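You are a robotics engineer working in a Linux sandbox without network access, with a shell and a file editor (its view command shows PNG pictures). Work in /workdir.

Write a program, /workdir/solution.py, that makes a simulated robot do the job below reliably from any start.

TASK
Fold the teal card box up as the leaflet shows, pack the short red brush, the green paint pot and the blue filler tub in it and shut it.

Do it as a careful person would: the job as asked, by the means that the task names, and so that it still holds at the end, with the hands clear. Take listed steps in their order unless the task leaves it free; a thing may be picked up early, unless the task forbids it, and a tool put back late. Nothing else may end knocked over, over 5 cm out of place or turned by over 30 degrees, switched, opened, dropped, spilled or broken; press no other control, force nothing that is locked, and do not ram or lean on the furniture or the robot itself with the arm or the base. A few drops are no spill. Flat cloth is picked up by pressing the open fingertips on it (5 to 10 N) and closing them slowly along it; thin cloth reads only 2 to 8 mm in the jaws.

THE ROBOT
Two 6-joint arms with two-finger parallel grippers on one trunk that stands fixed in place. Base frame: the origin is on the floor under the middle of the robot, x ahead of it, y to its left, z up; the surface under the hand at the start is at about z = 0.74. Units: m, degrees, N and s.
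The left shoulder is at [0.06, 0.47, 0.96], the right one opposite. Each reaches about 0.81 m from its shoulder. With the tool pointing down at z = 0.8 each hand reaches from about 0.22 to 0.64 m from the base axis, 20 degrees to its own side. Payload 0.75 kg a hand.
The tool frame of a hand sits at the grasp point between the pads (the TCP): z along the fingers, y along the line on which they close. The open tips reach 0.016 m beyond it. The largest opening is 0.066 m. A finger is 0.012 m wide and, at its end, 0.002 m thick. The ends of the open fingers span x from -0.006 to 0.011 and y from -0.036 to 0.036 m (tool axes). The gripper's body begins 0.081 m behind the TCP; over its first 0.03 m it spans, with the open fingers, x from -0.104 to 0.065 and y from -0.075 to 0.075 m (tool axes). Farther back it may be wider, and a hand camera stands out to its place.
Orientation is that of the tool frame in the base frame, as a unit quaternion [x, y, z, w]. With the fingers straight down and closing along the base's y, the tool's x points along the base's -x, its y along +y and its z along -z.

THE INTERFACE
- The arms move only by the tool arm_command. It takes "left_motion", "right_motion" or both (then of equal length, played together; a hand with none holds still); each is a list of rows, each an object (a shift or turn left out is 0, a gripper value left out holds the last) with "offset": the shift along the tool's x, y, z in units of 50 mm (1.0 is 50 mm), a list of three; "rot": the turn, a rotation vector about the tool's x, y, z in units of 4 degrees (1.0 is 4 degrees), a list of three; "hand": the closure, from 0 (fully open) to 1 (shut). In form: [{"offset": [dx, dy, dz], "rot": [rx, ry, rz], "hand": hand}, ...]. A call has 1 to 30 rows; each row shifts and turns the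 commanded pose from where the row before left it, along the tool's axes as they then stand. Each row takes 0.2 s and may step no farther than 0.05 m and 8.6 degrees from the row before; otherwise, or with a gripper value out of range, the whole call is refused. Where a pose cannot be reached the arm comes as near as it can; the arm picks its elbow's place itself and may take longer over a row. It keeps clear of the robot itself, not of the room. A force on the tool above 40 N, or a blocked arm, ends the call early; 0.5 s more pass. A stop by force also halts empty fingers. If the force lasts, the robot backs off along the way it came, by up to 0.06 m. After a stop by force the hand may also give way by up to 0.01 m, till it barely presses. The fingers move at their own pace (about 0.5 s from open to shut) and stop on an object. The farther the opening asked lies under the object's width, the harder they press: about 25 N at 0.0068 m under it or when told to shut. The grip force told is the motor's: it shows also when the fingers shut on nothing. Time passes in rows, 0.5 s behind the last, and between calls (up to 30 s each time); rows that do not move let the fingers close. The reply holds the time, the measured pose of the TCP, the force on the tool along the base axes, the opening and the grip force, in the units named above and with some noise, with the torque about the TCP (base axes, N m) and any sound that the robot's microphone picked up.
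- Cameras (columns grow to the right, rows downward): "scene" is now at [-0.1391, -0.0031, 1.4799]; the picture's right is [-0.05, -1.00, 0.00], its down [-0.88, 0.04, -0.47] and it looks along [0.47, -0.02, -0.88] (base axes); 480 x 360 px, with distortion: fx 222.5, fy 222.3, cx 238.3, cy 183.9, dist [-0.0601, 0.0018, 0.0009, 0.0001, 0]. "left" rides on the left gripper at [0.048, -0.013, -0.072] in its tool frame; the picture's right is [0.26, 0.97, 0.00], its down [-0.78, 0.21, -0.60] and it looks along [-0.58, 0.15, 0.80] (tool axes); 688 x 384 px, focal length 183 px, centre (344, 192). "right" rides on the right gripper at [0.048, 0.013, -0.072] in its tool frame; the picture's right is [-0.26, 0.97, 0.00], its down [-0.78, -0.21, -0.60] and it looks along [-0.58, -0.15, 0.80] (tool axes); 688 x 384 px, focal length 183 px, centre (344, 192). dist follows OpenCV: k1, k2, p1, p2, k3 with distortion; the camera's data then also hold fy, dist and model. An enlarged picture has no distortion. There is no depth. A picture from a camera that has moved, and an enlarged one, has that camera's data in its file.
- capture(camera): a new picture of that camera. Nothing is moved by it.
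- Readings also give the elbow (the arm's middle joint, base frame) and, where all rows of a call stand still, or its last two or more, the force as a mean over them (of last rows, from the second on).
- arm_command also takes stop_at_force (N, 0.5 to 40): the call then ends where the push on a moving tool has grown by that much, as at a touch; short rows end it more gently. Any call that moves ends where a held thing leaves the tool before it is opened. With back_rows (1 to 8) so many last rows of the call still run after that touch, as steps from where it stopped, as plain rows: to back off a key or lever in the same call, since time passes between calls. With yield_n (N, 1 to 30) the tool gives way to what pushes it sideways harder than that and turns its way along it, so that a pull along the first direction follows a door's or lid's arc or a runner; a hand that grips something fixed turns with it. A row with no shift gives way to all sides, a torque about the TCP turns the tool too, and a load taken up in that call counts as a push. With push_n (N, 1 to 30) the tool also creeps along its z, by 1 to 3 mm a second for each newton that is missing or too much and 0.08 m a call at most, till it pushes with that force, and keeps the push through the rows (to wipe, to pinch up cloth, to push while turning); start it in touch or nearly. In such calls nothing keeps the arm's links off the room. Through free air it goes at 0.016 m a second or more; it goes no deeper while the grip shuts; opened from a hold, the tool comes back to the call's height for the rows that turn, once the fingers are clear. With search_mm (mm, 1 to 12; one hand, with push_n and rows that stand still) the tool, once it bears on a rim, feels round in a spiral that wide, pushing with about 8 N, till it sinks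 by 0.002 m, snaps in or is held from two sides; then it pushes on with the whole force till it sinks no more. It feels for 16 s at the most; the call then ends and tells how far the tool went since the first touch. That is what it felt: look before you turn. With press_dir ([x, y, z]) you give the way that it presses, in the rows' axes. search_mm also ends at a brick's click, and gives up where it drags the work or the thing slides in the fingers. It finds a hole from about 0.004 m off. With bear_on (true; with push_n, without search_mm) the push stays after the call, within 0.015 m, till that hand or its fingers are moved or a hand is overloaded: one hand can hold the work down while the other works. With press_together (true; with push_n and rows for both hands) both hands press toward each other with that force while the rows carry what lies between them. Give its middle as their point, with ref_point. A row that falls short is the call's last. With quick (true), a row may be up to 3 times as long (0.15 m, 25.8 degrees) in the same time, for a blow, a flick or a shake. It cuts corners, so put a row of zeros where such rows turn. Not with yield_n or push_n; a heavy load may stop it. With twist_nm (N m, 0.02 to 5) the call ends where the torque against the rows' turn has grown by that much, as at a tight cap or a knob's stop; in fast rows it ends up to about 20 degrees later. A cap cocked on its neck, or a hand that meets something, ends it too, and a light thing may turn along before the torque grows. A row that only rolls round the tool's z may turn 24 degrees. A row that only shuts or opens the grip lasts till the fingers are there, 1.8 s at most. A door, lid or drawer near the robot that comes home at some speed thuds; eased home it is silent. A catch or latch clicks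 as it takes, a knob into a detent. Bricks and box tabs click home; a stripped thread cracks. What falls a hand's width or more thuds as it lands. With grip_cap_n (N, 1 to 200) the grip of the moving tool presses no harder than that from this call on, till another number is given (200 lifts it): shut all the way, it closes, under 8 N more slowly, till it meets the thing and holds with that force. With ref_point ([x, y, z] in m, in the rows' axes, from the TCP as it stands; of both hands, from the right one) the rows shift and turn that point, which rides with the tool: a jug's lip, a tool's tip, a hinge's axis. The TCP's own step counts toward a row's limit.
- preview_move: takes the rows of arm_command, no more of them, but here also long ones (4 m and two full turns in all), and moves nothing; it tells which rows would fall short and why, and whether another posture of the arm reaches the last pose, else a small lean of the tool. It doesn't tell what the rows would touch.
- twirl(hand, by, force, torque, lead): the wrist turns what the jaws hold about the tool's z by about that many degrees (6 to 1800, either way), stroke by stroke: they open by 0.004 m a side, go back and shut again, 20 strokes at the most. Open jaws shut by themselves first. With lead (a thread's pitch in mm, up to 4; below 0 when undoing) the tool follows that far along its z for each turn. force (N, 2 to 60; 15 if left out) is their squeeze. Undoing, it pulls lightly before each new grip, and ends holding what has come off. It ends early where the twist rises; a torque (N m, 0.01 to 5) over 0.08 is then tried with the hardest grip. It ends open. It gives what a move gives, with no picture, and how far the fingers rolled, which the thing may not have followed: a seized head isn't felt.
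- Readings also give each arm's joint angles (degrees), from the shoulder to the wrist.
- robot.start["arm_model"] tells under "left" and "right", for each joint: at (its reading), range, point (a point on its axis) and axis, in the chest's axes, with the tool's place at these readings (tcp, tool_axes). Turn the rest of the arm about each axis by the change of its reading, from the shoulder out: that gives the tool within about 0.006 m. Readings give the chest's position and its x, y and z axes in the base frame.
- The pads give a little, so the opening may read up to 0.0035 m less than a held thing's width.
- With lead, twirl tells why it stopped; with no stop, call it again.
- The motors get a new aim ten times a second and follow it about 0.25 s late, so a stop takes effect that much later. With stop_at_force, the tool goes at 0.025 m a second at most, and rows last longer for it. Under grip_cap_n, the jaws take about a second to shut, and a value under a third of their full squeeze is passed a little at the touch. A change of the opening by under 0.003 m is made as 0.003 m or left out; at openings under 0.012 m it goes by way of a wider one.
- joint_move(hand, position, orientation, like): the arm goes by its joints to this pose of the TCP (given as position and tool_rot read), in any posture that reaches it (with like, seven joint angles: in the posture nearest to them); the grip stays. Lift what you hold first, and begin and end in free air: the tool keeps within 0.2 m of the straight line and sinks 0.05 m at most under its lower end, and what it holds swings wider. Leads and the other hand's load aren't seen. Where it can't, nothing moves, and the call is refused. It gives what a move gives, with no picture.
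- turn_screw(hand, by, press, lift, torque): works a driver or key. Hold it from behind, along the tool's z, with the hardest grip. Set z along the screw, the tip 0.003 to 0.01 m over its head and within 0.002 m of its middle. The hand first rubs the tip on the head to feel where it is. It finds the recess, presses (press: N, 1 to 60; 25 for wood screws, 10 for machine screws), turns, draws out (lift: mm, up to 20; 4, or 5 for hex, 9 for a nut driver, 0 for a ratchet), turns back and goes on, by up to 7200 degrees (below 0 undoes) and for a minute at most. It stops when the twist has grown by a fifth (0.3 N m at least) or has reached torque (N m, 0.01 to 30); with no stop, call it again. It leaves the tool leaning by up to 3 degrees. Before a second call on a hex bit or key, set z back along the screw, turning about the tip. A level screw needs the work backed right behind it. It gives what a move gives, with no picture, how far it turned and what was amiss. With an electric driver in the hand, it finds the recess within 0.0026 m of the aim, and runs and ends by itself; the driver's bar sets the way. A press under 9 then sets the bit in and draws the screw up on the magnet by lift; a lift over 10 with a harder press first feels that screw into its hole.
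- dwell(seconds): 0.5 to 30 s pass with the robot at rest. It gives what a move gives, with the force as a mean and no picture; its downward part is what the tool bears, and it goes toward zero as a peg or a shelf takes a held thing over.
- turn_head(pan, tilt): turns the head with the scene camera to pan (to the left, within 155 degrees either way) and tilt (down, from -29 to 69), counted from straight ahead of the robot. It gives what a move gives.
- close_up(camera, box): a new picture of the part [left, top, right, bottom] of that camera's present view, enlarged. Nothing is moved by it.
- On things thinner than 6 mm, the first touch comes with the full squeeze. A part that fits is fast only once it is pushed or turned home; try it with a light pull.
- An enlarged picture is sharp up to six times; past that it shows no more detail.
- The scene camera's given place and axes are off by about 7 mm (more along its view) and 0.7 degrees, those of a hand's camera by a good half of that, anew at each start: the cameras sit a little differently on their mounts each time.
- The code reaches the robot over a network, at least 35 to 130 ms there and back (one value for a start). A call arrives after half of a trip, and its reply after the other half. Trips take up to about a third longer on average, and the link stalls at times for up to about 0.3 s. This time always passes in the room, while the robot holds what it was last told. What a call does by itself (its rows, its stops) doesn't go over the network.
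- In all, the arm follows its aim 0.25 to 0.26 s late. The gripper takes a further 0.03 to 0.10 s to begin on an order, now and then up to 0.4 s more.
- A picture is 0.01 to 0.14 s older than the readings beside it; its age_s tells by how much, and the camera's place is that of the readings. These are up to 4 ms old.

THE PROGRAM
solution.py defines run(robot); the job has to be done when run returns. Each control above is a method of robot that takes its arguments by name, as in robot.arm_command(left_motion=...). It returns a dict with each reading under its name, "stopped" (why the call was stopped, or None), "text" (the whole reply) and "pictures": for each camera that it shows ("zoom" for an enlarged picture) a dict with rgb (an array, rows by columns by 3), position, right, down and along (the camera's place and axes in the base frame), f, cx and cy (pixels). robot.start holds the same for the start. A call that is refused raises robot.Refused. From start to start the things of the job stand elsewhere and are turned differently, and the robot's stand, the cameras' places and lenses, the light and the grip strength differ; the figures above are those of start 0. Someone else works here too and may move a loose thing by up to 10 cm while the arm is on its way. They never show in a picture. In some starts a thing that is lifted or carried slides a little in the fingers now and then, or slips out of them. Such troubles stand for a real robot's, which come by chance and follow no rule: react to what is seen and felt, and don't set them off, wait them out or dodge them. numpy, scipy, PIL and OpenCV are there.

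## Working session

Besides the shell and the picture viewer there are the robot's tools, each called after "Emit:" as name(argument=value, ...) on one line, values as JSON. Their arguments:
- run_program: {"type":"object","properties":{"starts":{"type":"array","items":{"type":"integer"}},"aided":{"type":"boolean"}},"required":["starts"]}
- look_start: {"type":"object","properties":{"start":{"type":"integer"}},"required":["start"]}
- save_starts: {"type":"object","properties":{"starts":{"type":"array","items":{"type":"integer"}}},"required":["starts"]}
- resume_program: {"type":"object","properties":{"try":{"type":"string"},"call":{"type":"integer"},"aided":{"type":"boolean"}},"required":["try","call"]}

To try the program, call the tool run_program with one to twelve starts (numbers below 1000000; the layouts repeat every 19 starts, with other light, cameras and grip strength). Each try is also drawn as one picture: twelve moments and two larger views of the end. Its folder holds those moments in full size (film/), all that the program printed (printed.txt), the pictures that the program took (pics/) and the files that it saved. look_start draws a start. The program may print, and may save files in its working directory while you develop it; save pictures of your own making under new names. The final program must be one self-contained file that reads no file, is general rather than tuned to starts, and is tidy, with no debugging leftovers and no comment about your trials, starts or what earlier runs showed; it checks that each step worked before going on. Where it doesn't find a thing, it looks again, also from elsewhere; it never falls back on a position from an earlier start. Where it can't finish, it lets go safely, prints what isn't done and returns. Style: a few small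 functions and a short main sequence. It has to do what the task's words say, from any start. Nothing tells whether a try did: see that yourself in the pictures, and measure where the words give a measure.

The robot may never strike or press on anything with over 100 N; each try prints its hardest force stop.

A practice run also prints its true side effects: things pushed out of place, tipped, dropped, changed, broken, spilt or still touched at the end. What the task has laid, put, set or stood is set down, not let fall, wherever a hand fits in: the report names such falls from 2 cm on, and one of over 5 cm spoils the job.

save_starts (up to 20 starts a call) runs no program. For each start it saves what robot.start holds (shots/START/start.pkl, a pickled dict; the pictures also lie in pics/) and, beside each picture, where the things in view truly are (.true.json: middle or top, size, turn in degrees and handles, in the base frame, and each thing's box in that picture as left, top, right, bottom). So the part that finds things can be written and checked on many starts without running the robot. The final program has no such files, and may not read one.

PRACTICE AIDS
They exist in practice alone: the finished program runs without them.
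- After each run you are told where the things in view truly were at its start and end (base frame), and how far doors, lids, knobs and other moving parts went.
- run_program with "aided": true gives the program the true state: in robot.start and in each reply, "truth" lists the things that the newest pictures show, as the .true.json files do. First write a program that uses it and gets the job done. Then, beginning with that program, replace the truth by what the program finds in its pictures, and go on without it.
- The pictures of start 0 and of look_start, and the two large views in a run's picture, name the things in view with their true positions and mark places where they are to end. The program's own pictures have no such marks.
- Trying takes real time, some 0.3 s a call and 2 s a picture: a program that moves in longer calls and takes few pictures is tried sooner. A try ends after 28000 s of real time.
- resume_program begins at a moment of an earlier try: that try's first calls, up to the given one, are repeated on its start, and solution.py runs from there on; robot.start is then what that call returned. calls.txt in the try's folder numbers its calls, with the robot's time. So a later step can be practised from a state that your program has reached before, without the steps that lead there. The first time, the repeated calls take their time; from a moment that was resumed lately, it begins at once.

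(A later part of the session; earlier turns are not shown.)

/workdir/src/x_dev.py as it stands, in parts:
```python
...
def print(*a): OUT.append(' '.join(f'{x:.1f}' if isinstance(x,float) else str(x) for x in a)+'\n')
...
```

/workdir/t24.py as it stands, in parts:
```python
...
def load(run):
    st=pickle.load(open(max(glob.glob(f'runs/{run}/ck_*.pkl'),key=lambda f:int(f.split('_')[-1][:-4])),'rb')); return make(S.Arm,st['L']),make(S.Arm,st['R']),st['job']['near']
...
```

Emit:
run_program(starts=[127,141,156,79], aided=true)

```text
start 127: the program ran to its end; ended at 352 s after 194 calls; force stops 0; side effects: none; picture: runs/067_start127/film.png
truly, at the start (base frame, m): teal card box middle [0.373, -0.129, 0.741], turned 176.0 degrees; short red brush middle [0.351, 0.24, 0.748], turned -40.0 degrees; teal card box inside top [0.373, -0.13, 0.743], turned 176.0 degrees; green paint pot middle [0.451, 0.106, 0.757], turned -49.0 degrees; blue filler tub middle [0.454, 0.214, 0.754], turned 169.0 degrees; teal card box front wall middle [0.379, -0.02, 0.741], turned to -0.0 degrees (shut 90.0, open 0.0); teal card box right side middle [0.264, -0.122, 0.741], turned to 0.0 degrees (shut 90.0, open 0.0); teal card box wall top middle [0.381, 0.006, 0.741], turned to -0.0 degrees (shut 90.0, open 0.0); teal card box right front ear middle [0.271, -0.01, 0.741], turned to -0.0 degrees (shut 90.0, open 0.0); teal card box inner wall middle [0.383, 0.032, 0.741], turned to 0.0 degrees (shut 90.0, open 0.0); teal card box left side middle [0.482, -0.135, 0.741], turned to 0.0 degrees (shut 90.0, open 0.0); teal card box left front ear middle [0.488, -0.024, 0.741], turned to -0.0 degrees (shut 90.0, open 0.0); teal card box back wall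 middle [0.366, -0.238, 0.741], turned to -0.0 degrees (shut 90.0, open 0.0); teal card box right back ear middle [0.257, -0.23, 0.741], turned to 0.0 degrees (shut 90.0, open 0.0); teal card box left back ear middle [0.475, -0.244, 0.741], turned to 0.0 degrees (shut 90.0, open 0.0); leaflet middle [0.628, 0.066, 0.873], turned -84.0 degrees
truly, at the end (base frame, m): teal card box middle [0.408, -0.066, 0.742], turned -179.0 degrees; short red brush middle [0.368, 0.262, 0.748], turned 1.0 degrees; teal card box inside top [0.408, -0.068, 0.743], turned -179.0 degrees; green paint pot middle [0.279, 0.242, 0.757], turned -49.0 degrees; blue filler tub middle [0.464, 0.263, 0.754], turned 170.0 degrees; teal card box lid flap middle [0.412, -0.379, 0.742], turned to 0.3 degrees (shut 90.0, open 0.0); teal card box right lid wing middle [0.311, -0.284, 0.742], turned to 0.2 degrees (shut 90.0, open 0.0); teal card box lid middle [0.411, -0.279, 0.741], turned to 0.0 degrees (shut 90.0, open 0.0); teal card box right back ear middle [0.308, -0.17, 0.765], turned to -41.7 degrees (shut 90.0, open 0.0); teal card box left lid wing middle [0.51, -0.281, 0.742], turned to 0.2 degrees (shut 90.0, open 0.0); teal card box back wall middle [0.409, -0.175, 0.741], turned to -0.0 degrees (shut 90.0, open 0.0); leaflet middle [0.627, -0.43, 0.873], turned 90.0 degrees; teal card box left back ear middle [0.504, -0.173, 0.764], turned to -17.0 degrees (shut 90.0, open 0.0); teal card box right side middle [0.323, -0.067, 0.764], turned to 94.8 degrees (shut 90.0, open 0.0); teal card box inner wall middle [0.406, 0.094, 0.742], turned to -0.0 degrees (shut 90.0, open 0.0); teal card box wall top middle [0.406, 0.069, 0.742], turned to 0.2 degrees (shut 90.0, open 0.0)
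truly, parts that move: teal card box front wall turns from 90 (shut) to 0 (open) degrees: -0 at the start, -0.1 to 0.9 on the way, 0.6 at the end; teal card box right side turns from 90 (shut) to 0 (open) degrees: 0 at the start, 0 to 159.3 on the way, 94.8 at the end; teal card box wall top turns from 90 (shut) to 0 (open) degrees: -0 at the start, -0 to 0.3 on the way, 0.2 at the end; teal card box right front ear turns from 90 (shut) to 0 (open) degrees: -0 at the start, -74.2 to 0.1 on the way, -41.7 at the end; teal card box inner wall turns from 90 (shut) to 0 (open) degrees: 0 at the start, 0 to 0 on the way, -0 at the end; teal card box left side turns from 90 (shut) to 0 (open) degrees: 0 at the start, 0 to 148.8 on the way, 87.2 at the end; teal card box left front ear turns from 90 (shut) to 0 (open) degrees: -0 at the start, -37.1 to 0.2 on the way, -16.9 at the end; teal card box back wall turns from 90 (shut) to 0 (open) degrees: -0 at the start, -0.1 to 0.1 on the way, -0 at the end

start 141: the program ran to its end; ended at 294 s after 165 calls; force stops 0; side effects: none; picture: runs/067_start141/film.png
truly, at the start (base frame, m): teal card box middle [0.401, -0.11, 0.741], turned 158.0 degrees; short red brush middle [0.446, 0.276, 0.748], turned 110.0 degrees; teal card box inside top [0.401, -0.112, 0.743], turned 158.0 degrees; green paint pot middle [0.55, 0.143, 0.757], turned -6.0 degrees; blue filler tub middle [0.322, 0.141, 0.754], turned 46.0 degrees; teal card box right side middle [0.3, -0.07, 0.741], turned to 0.0 degrees (shut 90.0, open 0.0); teal card box right front ear middle [0.342, 0.034, 0.741], turned to -0.0 degrees (shut 90.0, open 0.0); teal card box front wall middle [0.442, -0.009, 0.741], turned to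 -0.0 degrees (shut 90.0, open 0.0); teal card box right back ear middle [0.26, -0.171, 0.741], turned to 0.0 degrees (shut 90.0, open 0.0); teal card box back wall middle [0.361, -0.212, 0.741], turned to -0.0 degrees (shut 90.0, open 0.0); teal card box wall top middle [0.452, 0.015, 0.741], turned to -0.0 degrees (shut 90.0, open 0.0); teal card box inner wall middle [0.461, 0.039, 0.741], turned to 0.0 degrees (shut 90.0, open 0.0); teal card box left side middle [0.503, -0.151, 0.741], turned to 0.0 degrees (shut 90.0, open 0.0); teal card box left front ear middle [0.544, -0.047, 0.741], turned to -0.0 degrees (shut 90.0, open 0.0); teal card box left back ear middle [0.462, -0.252, 0.741], turned to 0.0 degrees (shut 90.0, open 0.0); teal card box right lid wing middle [0.229, -0.274, 0.741], turned to 0.0 degrees (shut 90.0, open 0.0)
truly, at the end (base frame, m): teal card box middle [0.404, -0.067, 0.741], turned 175.0 degrees; short red brush middle [0.446, 0.276, 0.748], turned 110.0 degrees; teal card box inside top [0.404, -0.068, 0.743], turned 175.0 degrees; green paint pot middle [0.281, 0.27, 0.757], turned 10.0 degrees; blue filler tub middle [0.487, 0.323, 0.754], turned 46.0 degrees; teal card box lid flap middle [0.377, -0.378, 0.742], turned to 0.3 degrees (shut 90.0, open 0.0); teal card box right lid wing middle [0.286, -0.273, 0.742], turned to 0.1 degrees (shut 90.0, open 0.0); teal card box lid middle [0.385, -0.279, 0.741], turned to -0.0 degrees (shut 90.0, open 0.0); teal card box left lid wing middle [0.484, -0.291, 0.742], turned to 0.3 degrees (shut 90.0, open 0.0); teal card box right back ear middle [0.299, -0.165, 0.764], turned to -22.5 degrees (shut 90.0, open 0.0); teal card box back wall middle [0.394, -0.175, 0.741], turned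 to 0.0 degrees (shut 90.0, open 0.0); teal card box left back ear middle [0.489, -0.182, 0.764], turned to -17.4 degrees (shut 90.0, open 0.0); teal card box right side middle [0.317, -0.059, 0.764], turned to 89.5 degrees (shut 90.0, open 0.0); teal card box inner wall middle [0.418, 0.093, 0.742], turned to -0.0 degrees (shut 90.0, open 0.0); leaflet middle [0.676, -0.38, 0.873], turned 90.0 degrees; teal card box right front ear middle [0.316, 0.051, 0.764], turned to -22.5 degrees (shut 90.0, open 0.0)
truly, parts that move: teal card box right side turns from 90 (shut) to 0 (open) degrees: 0 at the start, 0 to 151.3 on the way, 89.5 at the end; teal card box right front ear turns from 90 (shut) to 0 (open) degrees: -0 at the start, -47 to 0.2 on the way, -22.5 at the end; teal card box front wall turns from 90 (shut) to 0 (open) degrees: -0 at the start, -0.1 to 0.4 on the way, 0.2 at the end; teal card box right back ear turns from 90 (shut) to 0 (open) degrees: 0 at the start, -46.9 to 0.4 on the way, -22.5 at the end; teal card box back wall turns from 90 (shut) to 0 (open) degrees: -0 at the start, -0.1 to 0.2 on the way, 0 at the end; teal card box wall top turns from 90 (shut) to 0 (open) degrees: -0 at the start, -0 to 0.6 on the way, 0.5 at the end; teal card box inner wall turns from 90 (shut) to 0 (open) degrees: 0 at the start, 0 to 0 on the way, -0 at the end; teal card box left side turns from 90 (shut) to 0 (open) degrees: 0 at the start, 0 to 149.3 on the way, 87.6 at the end

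start 156: the program ran to its end; ended at 256 s after 147 calls; force stops 0; side effects: none; picture: runs/067_start156/film.png
truly, at the start (base frame, m): teal card box middle [0.339, -0.049, 0.741], turned 148.0 degrees; short red brush middle [0.298, 0.301, 0.748], turned -28.0 degrees; teal card box inside top [0.338, -0.05, 0.743], turned 148.0 degrees; green paint pot middle [0.284, 0.169, 0.757], turned 60.0 degrees; blue filler tub middle [0.436, 0.267, 0.754], turned -103.0 degrees; teal card box right front ear middle [0.307, 0.104, 0.741], turned to -0.0 degrees (shut 90.0, open 0.0); teal card box inner wall middle [0.425, 0.087, 0.741], turned to 0.0 degrees (shut 90.0, open 0.0); teal card box right side middle [0.247, 0.01, 0.741], turned to 0.0 degrees (shut 90.0, open 0.0); teal card box wall top middle [0.411, 0.066, 0.741], turned to -0.0 degrees (shut 90.0, open 0.0); leaflet middle [0.629, 0.122, 0.873], turned -81.0 degrees; teal card box back wall middle [0.281, -0.141, 0.741], turned to -0.0 degrees (shut 90.0, open 0.0); teal card box right back ear middle [0.189, -0.082, 0.741], turned to 0.0 degrees (shut 90.0, open 0.0); teal card box front wall middle [0.397, 0.044, 0.741], turned to -0.0 degrees (shut 90.0, open 0.0); teal card box left side middle [0.431, -0.107, 0.741], turned to 0.0 degrees (shut 90.0, open 0.0); teal card box left back ear middle [0.373, -0.199, 0.741], turned to 0.0 degrees (shut 90.0, open 0.0); teal card box lid middle [0.225, -0.229, 0.741], turned to -0.0 degrees (shut 90.0, open 0.0)
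truly, at the end (base frame, m): teal card box middle [0.407, -0.064, 0.742], turned 177.0 degrees; short red brush middle [0.298, 0.301, 0.748], turned -28.0 degrees; teal card box inside top [0.407, -0.066, 0.743], turned 177.0 degrees; green paint pot middle [0.266, 0.243, 0.757], turned 61.0 degrees; blue filler tub middle [0.436, 0.267, 0.754], turned -103.0 degrees; teal card box lid flap middle [0.391, -0.377, 0.742], turned to 0.6 degrees (shut 90.0, open 0.0); teal card box right lid wing middle [0.297, -0.275, 0.742], turned to 0.4 degrees (shut 90.0, open 0.0); teal card box lid middle [0.396, -0.277, 0.741], turned to 0.0 degrees (shut 90.0, open 0.0); teal card box right back ear middle [0.301, -0.162, 0.765], turned to -39.6 degrees (shut 90.0, open 0.0); teal card box left lid wing middle [0.495, -0.285, 0.742], turned to 0.5 degrees (shut 90.0, open 0.0); teal card box back wall middle [0.401, -0.174, 0.742], turned to -0.0 degrees (shut 90.0, open 0.0); teal card box left back ear middle [0.502, -0.174, 0.764], turned to -34.1 degrees (shut 90.0, open 0.0); leaflet middle [0.626, -0.33, 0.873], turned 90.0 degrees; teal card box right side middle [0.322, -0.06, 0.764], turned to 94.2 degrees (shut 90.0, open 0.0); teal card box inner wall middle [0.415, 0.096, 0.742], turned to -0.0 degrees (shut 90.0, open 0.0); teal card box right front ear middle [0.309, 0.046, 0.765], turned to -39.6 degrees (shut 90.0, open 0.0)
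truly, parts that move: teal card box right front ear turns from 90 (shut) to 0 (open) degrees: -0 at the start, -71.3 to 0.3 on the way, -39.6 at the end; teal card box inner wall turns from 90 (shut) to 0 (open) degrees: 0 at the start, 0 to 0 on the way, -0 at the end; teal card box right side turns from 90 (shut) to 0 (open) degrees: 0 at the start, 0 to 158.4 on the way, 94.2 at the end; teal card box wall top turns from 90 (shut) to 0 (open) degrees: -0 at the start, -0 to 0.7 on the way, 0.5 at the end; teal card box back wall turns from 90 (shut) to 0 (open) degrees: -0 at the start, -0.1 to 0.2 on the way, -0 at the end; teal card box right back ear turns from 90 (shut) to 0 (open) degrees: 0 at the start, -71.3 to 0.1 on the way, -39.6 at the end; teal card box front wall turns from 90 (shut) to 0 (open) degrees: -0 at the start, -0.1 to 0.9 on the way, 0.5 at the end; teal card box left side turns from 90 (shut) to 0 (open) degrees: 0 at the start, 0 to 157.7 on the way, 91.6 at the end

start 79: the program ran to its end; ended at 277 s after 157 calls; force stops 0; side effects: none; picture: runs/067_start79/film.png
truly, at the start (base frame, m): teal card box middle [0.482, -0.206, 0.741], turned 152.0 degrees; short red brush middle [0.455, 0.165, 0.748], turned 23.0 degrees; teal card box inside top [0.481, -0.207, 0.743], turned 152.0 degrees; green paint pot middle [0.558, 0.084, 0.757], turned 127.0 degrees; blue filler tub middle [0.55, 0.297, 0.754], turned -21.0 degrees; teal card box right side middle [0.385, -0.155, 0.741], turned to 0.0 degrees (shut 90.0, open 0.0); teal card box right front ear middle [0.437, -0.056, 0.741], turned to -0.0 degrees (shut 90.0, open 0.0); teal card box right back ear middle [0.335, -0.252, 0.741], turned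 to 0.0 degrees (shut 90.0, open 0.0); teal card box front wall middle [0.533, -0.109, 0.741], turned to -0.0 degrees (shut 90.0, open 0.0); teal card box back wall middle [0.431, -0.303, 0.741], turned to -0.0 degrees (shut 90.0, open 0.0); teal card box wall top middle [0.545, -0.086, 0.741], turned to -0.0 degrees (shut 90.0, open 0.0); teal card box right lid wing middle [0.293, -0.351, 0.741], turned to 0.0 degrees (shut 90.0, open 0.0); teal card box inner wall middle [0.556, -0.064, 0.741], turned to 0.0 degrees (shut 90.0, open 0.0); teal card box lid middle [0.383, -0.395, 0.741], turned to 0.0 degrees (shut 90.0, open 0.0); teal card box left side middle [0.578, -0.257, 0.741], turned to 0.0 degrees (shut 90.0, open 0.0); leaflet middle [0.743, 0.087, 0.873], turned -82.0 degrees
truly, at the end (base frame, m): teal card box middle [0.401, -0.07, 0.742], turned 174.0 degrees; short red brush middle [0.432, 0.254, 0.748], turned 1.0 degrees; teal card box inside top [0.401, -0.071, 0.743], turned 174.0 degrees; green paint pot middle [0.337, 0.256, 0.757], turned 127.0 degrees; blue filler tub middle [0.55, 0.297, 0.754], turned -21.0 degrees; teal card box lid flap middle [0.369, -0.381, 0.742], turned to 0.3 degrees (shut 90.0, open 0.0); teal card box right lid wing middle [0.28, -0.274, 0.742], turned to 0.2 degrees (shut 90.0, open 0.0); teal card box lid middle [0.379, -0.282, 0.741], turned to 0.0 degrees (shut 90.0, open 0.0); teal card box left lid wing middle [0.477, -0.295, 0.742], turned to 0.3 degrees (shut 90.0, open 0.0); teal card box right back ear middle [0.297, -0.168, 0.764], turned to -11.7 degrees (shut 90.0, open 0.0); teal card box back wall middle [0.39, -0.178, 0.741], turned to -0.0 degrees (shut 90.0, open 0.0); teal card box left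 back ear middle [0.486, -0.186, 0.764], turned to -21.6 degrees (shut 90.0, open 0.0); teal card box inner wall middle [0.418, 0.09, 0.742], turned to -0.0 degrees (shut 90.0, open 0.0); teal card box right side middle [0.314, -0.061, 0.764], turned to 86.3 degrees (shut 90.0, open 0.0); teal card box right front ear middle [0.319, 0.051, 0.764], turned to -11.7 degrees (shut 90.0, open 0.0); teal card box wall top middle [0.415, 0.065, 0.742], turned to 0.6 degrees (shut 90.0, open 0.0)
truly, parts that move: teal card box right side turns from 90 (shut) to 0 (open) degrees: 0 at the start, -0.1 to 145.3 on the way, 86.3 at the end; teal card box right front ear turns from 90 (shut) to 0 (open) degrees: -0 at the start, -25.9 to 0.2 on the way, -11.7 at the end; teal card box right back ear turns from 90 (shut) to 0 (open) degrees: 0 at the start, -25.8 to 0.3 on the way, -11.7 at the end; teal card box front wall turns from 90 (shut) to 0 (open) degrees: -0 at the start, -0.1 to 0.3 on the way, 0.1 at the end; teal card box back wall turns from 90 (shut) to 0 (open) degrees: -0 at the start, -0.1 to 0.2 on the way, -0 at the end; teal card box wall top turns from 90 (shut) to 0 (open) degrees: -0 at the start, -0 to 0.7 on the way, 0.6 at the end; teal card box right lid wing turns from 90 (shut) to 0 (open) degrees: 0 at the start, 0 to 0.2 on the way, 0.2 at the end; teal card box inner wall turns from 90 (shut) to 0 (open) degrees: 0 at the start, 0 to 0 on the way, -0 at the end
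```

```bash
cd /workdir; for s in 127 141 156 79; do echo "## $s"; sed -n '/== 3 /,$p' runs/067_start$s/out.txt | grep "touch\|rocked\|swung\|held\|top\|slipped\|STOP\|TEXT" | sed -E 's/ \[[-0-9. ]+ +([-0-9.]+)\] (fS|nS)/ yaw \1 \2/; s/\| gap [0-9.]+//' | cut -c1-150; done
```

```text
## 127
[106] . touch box [329.2 -73.3   0.1] yaw -4.7 fS=0  err [-4.   2.6  0.4] F [-15.  -4.  -2.]
[107] . rocked box [329.  -73.4  -0. ] yaw -4.9 fS=6  err [-3.1  1.6  0.2] F [-15.  -3.   3.]
[108] . swung box [328.8 -73.7  -0. ] [ 0.2 -0.1 -5. ] fS=6  err [-2.5  1.6  0.4] F [-15.  -4.   4.]
[109] . held 18 [37.9 10.8] box [326.6 -75.5  -0. ] yaw -6.5 fS=16  err [-1.1 -3.7 -4.8] F [-15.  -3.   8.]
[111] . top 133/143 box [326.1 -75.8   0. ] yaw -6.8 fS=135  err [-1.3 -0.6  1.2] F [-4. -1.  1.]
[112] . top 134 box [326.1 -75.8  -0.1] yaw -6.8 fS=137  err [5.8 3.5 5.6] F [-6. -3. -2.]
[113] . top 139 box [326.1 -75.8  -0.1] yaw -6.8 fS=141  err [7.  3.6 8.2] F [-6. -4. -4.]
[114] . top 141 box [326.2 -75.8  -0.1] yaw -6.8 fS=144  err [7.4 3.6 9.4] F [ -3.   0. -10.]
[142] . touch box [396.8 -65.5   0.1] yaw -8.7 nS=0  err [ 2.5 -1.3  1.2] F [ 11.  -0. -10.]
[143] . rocked box [396.8 -65.4  -0.1] yaw -8.7 nS=5  err [ 1.7 -1.3  1.6] F [ 15.   8. -16.]
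[144] . swung box [396.8 -65.4  -0.1] yaw -8.7 nS=4  err [-0.2 -0.7  1.6] F [13.  4. -8.]
[145] . held 12 [40.5  7.4] box [400.8 -65.5   0.1] yaw -6.4 nS=10  err [-1.6 -5.8 -8.4] F [11. -4.  9.]
[147] . top 145/143 box [406.5 -64.8  -0. ] yaw -4.2 nS=0  err [11.2 -7.2 -2.9] F [-0. -1. -0.]
[148] . top 152 box [406.5 -64.8  -0. ] yaw -4.2 nS=0  err [10.1 -8.8 -4.5] F [-0. -0.  0.]
[149] . top 145 box [406.5 -64.8  -0. ] yaw -4.2 nS=0  err [11.7 -9.1 -3.2] F [-1. -2.  2.]
[177] . touch box [395.8 -67.2   0.1] yaw -3.7 nS=0  err [ 2.6 -1.8  1. ] F [ 15.   3. -14.]
[178] . rocked box [395.9 -67.1  -0.1] yaw -3.7 nS=5  err [ 1.8 -1.6  1.8] F [ 18.  10. -19.]
[179] . swung box [395.9 -66.9  -0.1] yaw -3.7 nS=5  err [ 0.3 -1.4  1.2] F [16.  5. -7.]
[180] . held 14 [41.5  9. ] box [398.6 -67.1   0.1] yaw -1.9 nS=12  err [-2.6 -4.9 -6.8] F [11. -1.  6.]
[182] . top 111/143 box [409.7 -64.7  -0.1] yaw 0.3 nS=116  err [-2.8  2.3  1.2] F [ 5. -1. -7.]
[183] . top 133 box [409.6 -64.7   0. ] yaw 0.3 nS=139  err [-13.1   4.2   1.1] F [ 10.   4. -13.]
[184] . top 139 box [409.7 -64.6  -0.1] yaw 0.3 nS=145  err [-14.2   4.4   4.6] F [ 15.  13. -25.]
[185] . top 143 box [410.  -64.5  -0.2] yaw 0.4 nS=149  err [-13.9   4.6   5.7] F [ 16.  15. -29.]
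## 141
[113] . touch box [333.9 -67.5   0.2] yaw -6.7 fS=0  err [-3.6  0.9  0.5] F [-16.  -6.   1.]
[114] . rocked box [333.9 -67.5   0.2] yaw -6.7 fS=6  err [-3.7  0.4  0.9] F [-16.  -5.   4.]
[115] . swung box [333.6 -67.5   0.2] yaw -6.9 fS=6  err [-2.4  0.5  1. ] F [-14.  -2.  -0.]
[116] . held 21 [38.7 13.4] box [332.1 -68.3   0.1] yaw -7.8 fS=20  err [-0.7 -2.4 -2.3] F [-16.  -4.   5.]
[118] . top 134/143 box [331.3 -68.6  -0.1] yaw -8.3 fS=137  err [-1.6 -1.7  1.4] F [-4. -0. -2.]
[119] . top 135 box [331.4 -68.7  -0. ] yaw -8.3 fS=138  err [5.4 1.7 4.9] F [-6. -2. -3.]
[120] . top 139 box [331.4 -68.7   0.1] yaw -8.3 fS=142  err [7.3 1.8 7.1] F [-5. -1. -8.]
[121] . top 141 box [331.3 -68.7  -0. ] yaw -8.3 fS=144  err [7.6 1.9 8.4] F [ -3.   2. -13.]
[149] . touch box [394.1 -67.2   0.1] yaw -8.6 nS=0  err [ 3.7 -1.8  0.2] F [ 14.   6. -19.]
[150] . rocked box [394.1 -67.2   0.1] yaw -8.6 nS=5  err [ 3.  -1.8  0.2] F [ 14.   7. -13.]
[151] . swung box [394.2 -67.1  -0.1] yaw -8.6 nS=5  err [ 1.4 -1.   0.1] F [12.  0. -3.]
[152] . held 15 [40.   8.9] box [397.1 -67.1   0. ] [ 0.1 -0.1 -7. ] nS=14  err [-0.8 -3.8 -6.6] F [11.  1.  3.]
[154] . top 126/143 box [404.1 -66.1   0. ] yaw -5.3 nS=129  err [1.8 2.3 2. ] F [ 1. -4. -5.]
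[155] . top 137 box [404.1 -66.2  -0. ] yaw -5.2 nS=140  err [-7.8  4.1  3.6] F [  9.   5. -10.]
[156] . top 142 box [404.2 -66.1  -0. ] yaw -5.2 nS=145  err [-7.8  4.2  4.7] F [  9.   8. -19.]
## 156
[94] . touch box [313.  -76.5   0.1] yaw -3.8 fS=0  err [-3.8  1.3  0.9] F [-14.  -2.  -4.]
[95] . rocked box [313.  -76.5   0.1] yaw -3.8 fS=6  err [-3.3  1.2  1.2] F [-14.  -2.   3.]
[96] . swung box [313.  -76.6   0.1] yaw -3.8 fS=6  err [-1.9  1.4  1. ] F [-15.  -3.   1.]
[97] . held 20 [38.6 12.3] box [311.4 -77.9   0. ] yaw -4.8 fS=18  err [-0.6 -1.9 -3.5] F [-16.  -4.   7.]
[99] . top 134/143 box [310.4 -78.3  -0. ] yaw -5.4 fS=136  err [-1.3 -0.8  1.9] F [-2.  2. -4.]
[100] . top 135 box [310.4 -78.3   0. ] yaw -5.4 fS=137  err [5.4 3.2 5.8] F [-6. -3. -0.]
[101] . top 138 box [310.4 -78.2  -0. ] yaw -5.3 fS=142  err [7.  3.2 8.4] F [-6. -2. -5.]
[102] . top 141 box [310.4 -78.3   0. ] yaw -5.4 fS=144  err [7.4 3.1 9.7] F [-4. -1. -8.]
[130] . touch box [394.4 -64.8  -0. ] yaw -6.6 nS=0  err [ 3.6 -0.1  1.2] F [ 14.   4. -17.]
[131] . rocked box [394.5 -64.8  -0. ] yaw -6.5 nS=5  err [2.3 0.1 1.5] F [ 12.   3. -15.]
[132] . swung box [394.5 -64.8  -0.2] yaw -6.5 nS=5  err [1.2 0.2 1.6] F [12.  1. -3.]
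[133] . held 13 [41.6  7.9] box [396.5 -65.2  -0.1] yaw -5.5 nS=12  err [-2.8 -2.2 -7.7] F [ 8. -7. 12.]
[135] . top 116/143 box [407.  -63.   -0.1] yaw -3.3 nS=120  err [-1.5  4.5  1. ] F [ 2. -5. -4.]
[136] . top 135 box [407.  -63.   -0.1] yaw -3.2 nS=140  err [-12.2   5.4   1. ] F [  8.   2. -11.]
[137] . top 139 box [407.1 -62.9  -0.1] yaw -3.3 nS=144  err [-13.3   5.5   4. ] F [  9.   5. -17.]
[138] . top 143 box [407.2 -62.8  -0.1] yaw -3.2 nS=148  err [-13.3   5.6   4.9] F [ 11.   9. -23.]
## 79
[103] . touch box [386.  -79.9  -0. ] yaw -7.1 fS=0  err [-3.   0.3  0.5] F [-15.  -3.  -0.]
[104] . rocked box [385.9 -80.   -0. ] yaw -7.2 fS=6  err [-2.6  0.6  1. ] F [-13.  -1.  -3.]
[105] . swung box [385.9 -80.1  -0. ] yaw -7.2 fS=6  err [-1.2  0.8  0.9] F [-12.   1.  -4.]
[106] . held 20 [39.3 12.6] box [384.  -81.2  -0. ] yaw -8.4 fS=18  err [ 0.3 -2.9 -3. ] F [-15.  -2.   2.]
[108] . top 134/143 box [383.8 -81.4  -0.1] yaw -8.5 fS=138  err [-0.6 -1.4  1.3] F [-5. -1. -3.]
[109] . top 135 box [383.8 -81.5  -0.1] yaw -8.6 fS=138  err [5.4 1.7 5.4] F [-10.  -8.   4.]
[110] . top 138 box [383.8 -81.5  -0.1] yaw -8.6 fS=142  err [6.8 1.6 8. ] F [-7. -4. -3.]
[111] . top 141 box [383.8 -81.5  -0.1] yaw -8.6 fS=144  err [7.2 1.6 9.8] F [-5. -2. -8.]
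[141] . touch box [398.8 -69.4  -0. ] yaw -8.2 nS=-0  err [ 4.5 -3.7 -1.3] F [ 12.   2. -10.]
[142] . rocked box [399.  -69.5  -0.1] yaw -8.1 nS=5  err [ 4.6 -1.5 -1.4] F [12.  3. -8.]
[143] . swung box [399.7 -69.7  -0.1] yaw -7.6 nS=5  err [ 3.4 -2.2 -1.2] F [10. -1. -2.]
[144] . held 20 [35.6 11.2] box [401.2 -69.9   0.1] yaw -6.4 nS=29  err [ 3.  -4.8 -4.2] F [10.  1.  0.]
[146] . top 136/143 box [401.7 -69.7  -0. ] yaw -6.2 nS=137  err [ 1.5 -1.2  0.9] F [ 2. -2. -2.]
[147] . top 141 box [401.6 -69.8   0.1] yaw -6.2 nS=142  err [-2.2  1.   2. ] F [ 1. -4. -3.]
[148] . top 142 box [401.7 -69.7   0. ] yaw -6.2 nS=143  err [-2.7  1.1  2.6] F [ 4. -1. -5.]
```

```bash
cd /workdir && grep -H "look err" runs/06[56]_*/out.txt | sed 's/runs\///; s/\/out.txt//' | awk '{print}' | python3 -c "
import sys,re
for l in sys.stdin:
    e=[float(x) for x in re.search(r'err \[(.*?)\]',l).group(1).split()]
    if max(map(abs,e))>5.5: print(l.rstrip())
" | head -30; cat v tv.py | cut -c1-200; ./v 066_start153 3 0.6 478 479 480 488 492 495
```

```text
065_start141:[574] look err [-24.4   6.4   0.5] moved [-19.   12.5  -0.3]
065_start81:[550] look err [ 7.6 -3.3 -1.6] moved [ 7.4  0.5 -2. ]
065_start90:[519] look err [-14.3   3.3   0.1] moved [-9.8 16.1 -0.3]
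065_start90:[522] look err [ 5.7 -1.   0.3] moved [ 5.4 11.   2.5]
066_start153:[495] look err [ 4.9  2.8 90.1] moved [-0.5  1.9  0.1]
#!/usr/bin/env python3
# v run cols scale callnumbers/tags...
import sys,glob,os,pickle,cv2,numpy as np
def pictures(run):
    st,log=pickle.load(open(run+'/log.pkl','rb'))
    fs=sorted([f for f in glob.glob(run+'/pics/*.png') if not os.path.basename(f).startswith('000')],key=lambda f:int(os.path.basename(f).split('_')[0]))
    ls=[l for l in log if l[1] in('capture','close_up')]
    return list(zip(ls,fs[len(fs)-len(ls):]))
def find(r): return sorted(glob.glob('runs/*'))[-1] if r=='last' else sorted(glob.glob(f'runs/{r}*'))[-1]
if __name__=='__main__':
    run=find(sys.argv[1]); cols,scale=int(sys.argv[2]),float(sys.argv[3]); sel=sys.argv[4:]; T=[]
    for (n,f,k,d),fn in pictures(run):
        cam='z' if f=='close_up' else k['camera'][0]
        if any(s in(str(n),d['tag'],d['tag']+':'+cam,cam,'all') for s in sel):
            i=cv2.imread(fn); i=cv2.resize(i,None,fx=scale,fy=scale,interpolation=cv2.INTER_AREA)
            for c,w in((0,3),((0,255,255),1)): cv2.putText(i,f"{n} {d['tag']}",(4,16),0,.5,c,w)
            T.append(i)
    h,w=max(i.shape[0] for i in T),max(i.shape[1] for i in T); T=[np.pad(i,((0,h-i.shape[0]),(0,w-i.shape[1]),(0,0))) for i in T]
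    while len(T)%cols: T.append(T[0]*0)
    cv2.imwrite('pics/m.png',np.vstack([np.hstack(T[i:i+cols]) for i in range(0,len(T),cols)])); print(run,len(T))
import sys,pickle,glob,json,cv2,time,numpy as np,importlib.machinery
exec(''.join(open(f).read() for f in sorted(glob.glob('/workdir/src/*.py'))).replace('def print(*a)','def print_(*a)'))
v=importlib.machinery.SourceFileLoader('v','v').load_module()
def shots(run):
    st,log=pickle.load(open(v.find(run)+'/log.pkl','rb')); truth={t['name']:t for t in st.get('truth',[])}; T={}
    for n,f,k,d in log:
        fresh=[t['name'] for t in d.get('truth',[])]; truth.update({t['name']:t for t in d.get('truth',[])}); T[n]=(dict(truth),fresh)
    for (n,f,k,d),fn in v.pictures(v.find(run)):
        data=dict(list(d['pictures'].values())[0]); data['rgb']=cv2.imread(fn)[...,::-1]
        yield n,f,k['camera'],d.get('tag',''),data,T[n]
def draw(pic,box,data,name='pics/m.png',s=2):
    im=cv2.resize(np.ascontiguousarray(data['rgb'][...,::-1]),None,fx=s,fy=s,interpolation=cv2.INTER_CUBIC); e=box.edges(pic.T[:3,3]); ok,f,n=teal_ends(pic,pic.T,e,2)
    for p,o in zip(pic.pixel(e[0]),ok): cv2.circle(im,tuple(((p+.5)*s).astype(int).tolist()),1,(0,0,255) if o else (0,255,255),-1)
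    if name: cv2.imwrite(name,im)
    return im
runs/066_start153 6
```

View /workdir/pics/m.png

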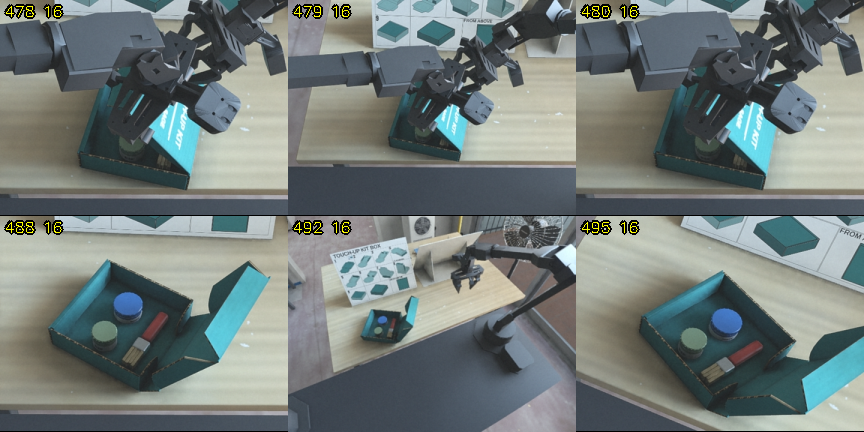

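```bash
cd /workdir && for d in runs/06[56]_*; do echo -n "${d:5}: "; sed -n '/== 16/,$p' $d/out.txt | grep "\. swung\|\. lid\|\. prongs" | sed -E 's/.* box \[ *([-0-9.]+) +([-0-9.]+) +[-0-9.]+ *\] \[ *[-0-9.]+ +[-0-9.]+ +([-0-9.]+) *\].*/\1 \2 \3/' | awk '{printf "(%.0f %.0f %.0f) ",$1,$2,$3}'; echo; done | grep "("
```

```text
065_start127: (334 -39 -14) (339 -33 -14) (341 -26 -12) (343 -19 -11) (343 -19 -11) (344 -19 -10) (344 -19 -10) (344 -18 -10) 
065_start140: (330 -42 -14) (337 -31 -15) (340 -20 -14) (344 -10 -12) (344 -10 -12) (345 -9 -11) (345 -8 -11) (346 -7 -11) 
065_start141: (335 -39 -14) (342 -32 -14) (324 -20 -14) (329 -16 -12) (329 -16 -12) (330 -16 -12) (330 -16 -12) (330 -16 -12) 
065_start143: (343 -37 -15) (351 -28 -16) (354 -20 -14) (360 -10 -12) (360 -10 -11) (364 -1 -9) (364 -1 -9) (364 -1 -9) 
065_start81: (335 -40 -15) (340 -34 -15) (339 -26 -11) (338 -14 -9) (338 -14 -9) (338 -14 -9) (338 -13 -9) (338 -13 -9) 
065_start89: (334 -35 -14) (338 -25 -12) (332 -12 -4) (330 5 -2) (330 5 -2) (330 20 0) (330 20 0) (330 20 0) 
065_start90: (339 -38 -14) (345 -25 -14) (330 -10 -12) (335 0 -9) (335 1 -9) (338 13 -8) (338 13 -7) (338 13 -7) 
066_start142: (334 -30 -13) (337 -20 -13) (335 -8 -10) (335 5 -8) (335 5 -8) (335 5 -8) (335 6 -7) (335 7 -7) 
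066_start150: (331 -37 -13) (337 -28 -15) (346 -20 -16) (354 -14 -14) (354 -14 -14) (355 -13 -14) (355 -13 -14) (356 -13 -14) 
066_start151: (332 -39 -15) (338 -31 -16) (340 -22 -14) (344 -11 -11) (344 -11 -11) (344 -10 -10) (345 -9 -10) (345 -8 -10) 
066_start152: (344 -32 -13) (349 -26 -13) (347 -16 -10) (347 -7 -8) (347 -7 -8) (349 1 -6) (349 1 -6) (349 2 -6) 
066_start153: (336 -37 -14) (341 -32 -14) 
066_start154: (341 -38 -13) (347 -30 -14) (345 -19 -11) (343 -11 -10) (343 -11 -10) (343 -11 -10) (343 -11 -10) (343 -10 -10) 
066_start155: (367 -45 -14) (375 -37 -15) (379 -30 -14) (384 -22 -12) (384 -22 -12) (384 -21 -12) (384 -21 -12) (384 -20 -12) 
066_start156: (332 -36 -14) (337 -31 -14) (338 -24 -13) (342 -18 -11) (342 -18 -11) (342 -18 -11) (342 -18 -11) (342 -17 -11) 
066_start157: (339 -33 -14) (346 -24 -16) (348 -13 -15) (349 -5 -13) (349 -5 -13) (349 -4 -13) (350 -3 -13) (350 -2 -13) 
066_start79: (367 -44 -13) (372 -36 -14) (374 -27 -12) (375 -17 -10) (375 -17 -10) (375 -16 -9) (375 -16 -9) (375 -16 -9) 
```

```bash
cd /workdir && sed -n '/== 10/,/== 12/p' runs/066_start150/out.txt | cut -c1-210; python3 - <<'EOF'
import pickle,numpy as np
st,log=pickle.load(open('runs/066_start150/log.pkl','rb'))
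for n,f,k,d in log:
    if 336<=n<=344: print(n,f,{a:len(b) for a,b in k.items() if 'motion' in a},d['left_position'],d['right_position'],d['right_joint angles'],d['left_contact_force'],d['right_contact_force'])
EOF
```

```text
== 10 folding the near wing up t 594.0
[297] . gripped box [326.3  86.5   0.3] [-0.1  0.   0.3] F=90 | gap 8.5 err [-2.5 -2.1 -1.2] F [-2.  4.  7.]
pin height 1.1
[305] . pinned box [376.9 100.2  -0.2] [-0.1  0.1  0.4]  | gap 57.5 err [-2.1 -1.9  1. ] F [  1.  -2. -18.]
[307] . touch box [376.8  99.9   0. ] [0.  0.  0.6] nW=0 | gap 65.5 err [ 2.  -1.3 -0.4] F [16.  2. -7.]
[308] . up 17 [32.4  8.2] box [374.4 100.8  -0.1] [-0. -0.  2.] nW=14 | gap 65.8 err [ 4.4 -3.1 -2.4] F [14.  2. -2.]
[309] . more 31 [27.1 18.5] box [373.2 101.1   0.1] [ 0.1 -0.1  2.4] nW=31 | gap 65.8 err [ 6.8 -3.6  1.5] F [ 17.   5. -14.]
[310] . more 31 [26.7 19.2] box [373.  101.1   0.1] [ 0.  -0.1  2.5] nW=32 | gap 65.8 err [ 7.1 -3.8  2.2] F [ 18.   6. -16.]
[310] . held 38 [26.7 19.2] box [373.  101.1   0.1] [ 0.  -0.1  2.5] nW=32 | gap 65.8 err [ 7.1 -3.8  2.2] F [ 18.   6. -16.]
[312] . off box [372.9 101.1   0.2] [ 0.1 -0.   2.6] nW=13 | gap 62.2 err [ 0.4 -1.   0.6] F [ 1.  2. -4.]
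[314] . under box [372.8 101.1   0.1] [ 0.1 -0.1  2.6] nW=12 | gap 61.7 err [-2.7 -1.1 -0.5] F [11.  4. -9.]
[316] . top 96/104 box [370.2 103.1   0.1] [ 0. -0.  4.] nW=99 | gap 25.5 err [1.7 0.1 1.5] F [ 4. -1. -2.]
[317] . top 108 box [370.2 103.    0.1] [ 0. -0.  4.] nW=111 | gap 25.3 err [ 0.8 -0.2  1. ] F [ 3. -1. -3.]
[318] . top 109 box [370.2 103.    0.1] [ 0. -0.  4.] nW=111 | gap 25.3 err [ 2.8 -0.3  0.5] F [ 1. -3.  2.]
[319] . top 107 box [370.2 103.1   0.1] [ 0. -0.  4.] nW=110 | gap 25.3 err [ 4.3 -0.4  0.3] F [ 3. -0. -1.]
[327] measured nW=60(63) at [374.7 100.3] 3.3
[329] measured nW=57(63) at [374.7 100.3] 3.3
== 11 folding the flap up t 676.9
pin height 0.8
[337] . pinned box [369.5 103.4  -0.2] [-0.  -0.1  3.8]  | gap 57.5 err [-4.1 -2.6  0.9] F [ -1.   4. -14.]
[339] . touch box [369.5 103.4   0.1] [0.1 0.1 3.8] FL=0 | gap 66.0 err [-0.7  0.7 -0.4] F [  4.  18. -15.]
[340] . up 15 [36.5  8.5] box [369.5 103.5   0.2] [0.1 0.1 3.8] FL=16 | gap 66.0 err [-0.4  0.2 -2.1] F [  3.  17. -10.]
[341] . more 31 [23.5 29. ] box [369.5 103.5   0.3] [0.1 0.  3.9] FL=54 | gap 65.8 err [-0.5 10.3 12.9] F [  9.  22. -31.]
STOPPED 342 stopped in row 1 (right hand): the force on the tool passed its limit at 40 N (the readings are from after the stop) (hand on the other arm); the commanded pose is now the measured one
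TEXT 342 stopped in row 1 (right hand): the force on the tool passed its limit at 40 N (the readings are from after the stop) (hand on the other arm); the commanded pose is now the measured one
folding the flap up: a move fell short: stopped in row 1 (right hand): the force on the tool passed its limit at 40 N (the readings are from after the stop) (hand on the other arm); the commanded pose is now th
[347] measured FL=34(38) at [375.  101.8] 3.3
pin height 1.1
[353] . pinned box [369.8 104.4  -0.1] [-0.  -0.1  3.9]  | gap 57.3 err [-3.3 -2.5  1. ] F [ -2.   5. -15.]
[356] . under box [369.8 104.4  -0.1] [-0.  -0.1  3.9] FL=53 | gap 60.5 err [-4.5 15.   3.9] F [ 2.  4. -7.]
[358] . top 141/140 box [369.8 104.4  -0.1] [-0.  -0.1  3.9] FL=143 | gap 24.3 err [-2.9  1.9 -0.9] F [-1.  2. -1.]
[364] measured FL=84(86) at [375.1 101.8] 3.4
== 12 raising the back wall t 749.3
336 arm_command {'left_motion': 11} [0.3889, -0.0742, 0.7627] [0.3081, -0.4204, 0.9446] [13.8, -14.2, 0.0, 128.1, -3.4, 67.9, 13.1] [4.7, -6.2, 21.0] [4.4, 1.7, -1.0]
337 arm_command {'left_motion': 2} [0.3889, -0.0742, 0.7626] [0.308, -0.4205, 0.9446] [13.8, -14.2, 0.0, 128.1, -3.4, 67.9, 13.1] [2.4, -3.9, 24.3] [4.7, 2.2, -0.8]
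338 arm_command {'right_motion': 12} [0.3889, -0.0742, 0.7626] [0.3953, -0.2035, 0.7849] [36.1, 30.1, 0.0, 103.1, 7.3, 44.8, 24.4] [1.6, -3.0, 24.2] [0.8, 0.7, 3.4]
339 arm_command {'right_motion': 18, 'left_motion': 18} [0.3891, -0.0741, 0.7628] [0.3941, -0.1957, 0.76] [36.8, 34.1, 0.0, 102.1, 8.5, 42.3, 24.8] [0.2, 7.3, 24.2] [-7.3, -24.3, 5.4]
340 arm_command {'right_motion': 7, 'left_motion': 7} [0.3892, -0.074, 0.7627] [0.3945, -0.1947, 0.7694] [36.7, 33.0, 0.0, 101.8, 8.6, 43.7, 25.5] [-8.5, 19.4, 25.0] [1.5, -19.3, -7.1]
341 arm_command {'right_motion': 9, 'left_motion': 9} [0.3894, -0.0741, 0.7626] [0.3934, -0.1826, 0.7904] [37.8, 30.6, 0.0, 101.1, 9.3, 45.3, 26.2] [-4.6, 15.5, 24.8] [-6.5, -23.2, 13.8]
342 arm_command {'right_motion': 9, 'left_motion': 9} [0.3896, -0.0736, 0.7631] [0.3918, -0.1705, 0.7974] [38.9, 30.1, 0.0, 100.5, 10.0, 45.2, 26.4] [0.2, 0.9, 3.0] [-0.3, 0.0, 0.5]
343 arm_command {'left_motion': 7, 'right_motion': 7} [0.3878, -0.0498, 0.7998] [0.3932, -0.1805, 0.8428] [37.8, 24.1, 0.0, 100.3, 9.0, 51.3, 26.5] [8.5, -12.0, -4.7] [0.4, 1.7, -6.2]
344 arm_command {'left_motion': 20, 'right_motion': 20} [0.2969, 0.4211, 0.9435] [0.3067, -0.4183, 0.9442] [14.3, -14.3, 0.0, 128.3, -3.4, 67.7, 13.5] [5.9, -1.9, 0.0] [7.1, 3.1, -0.2]
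```

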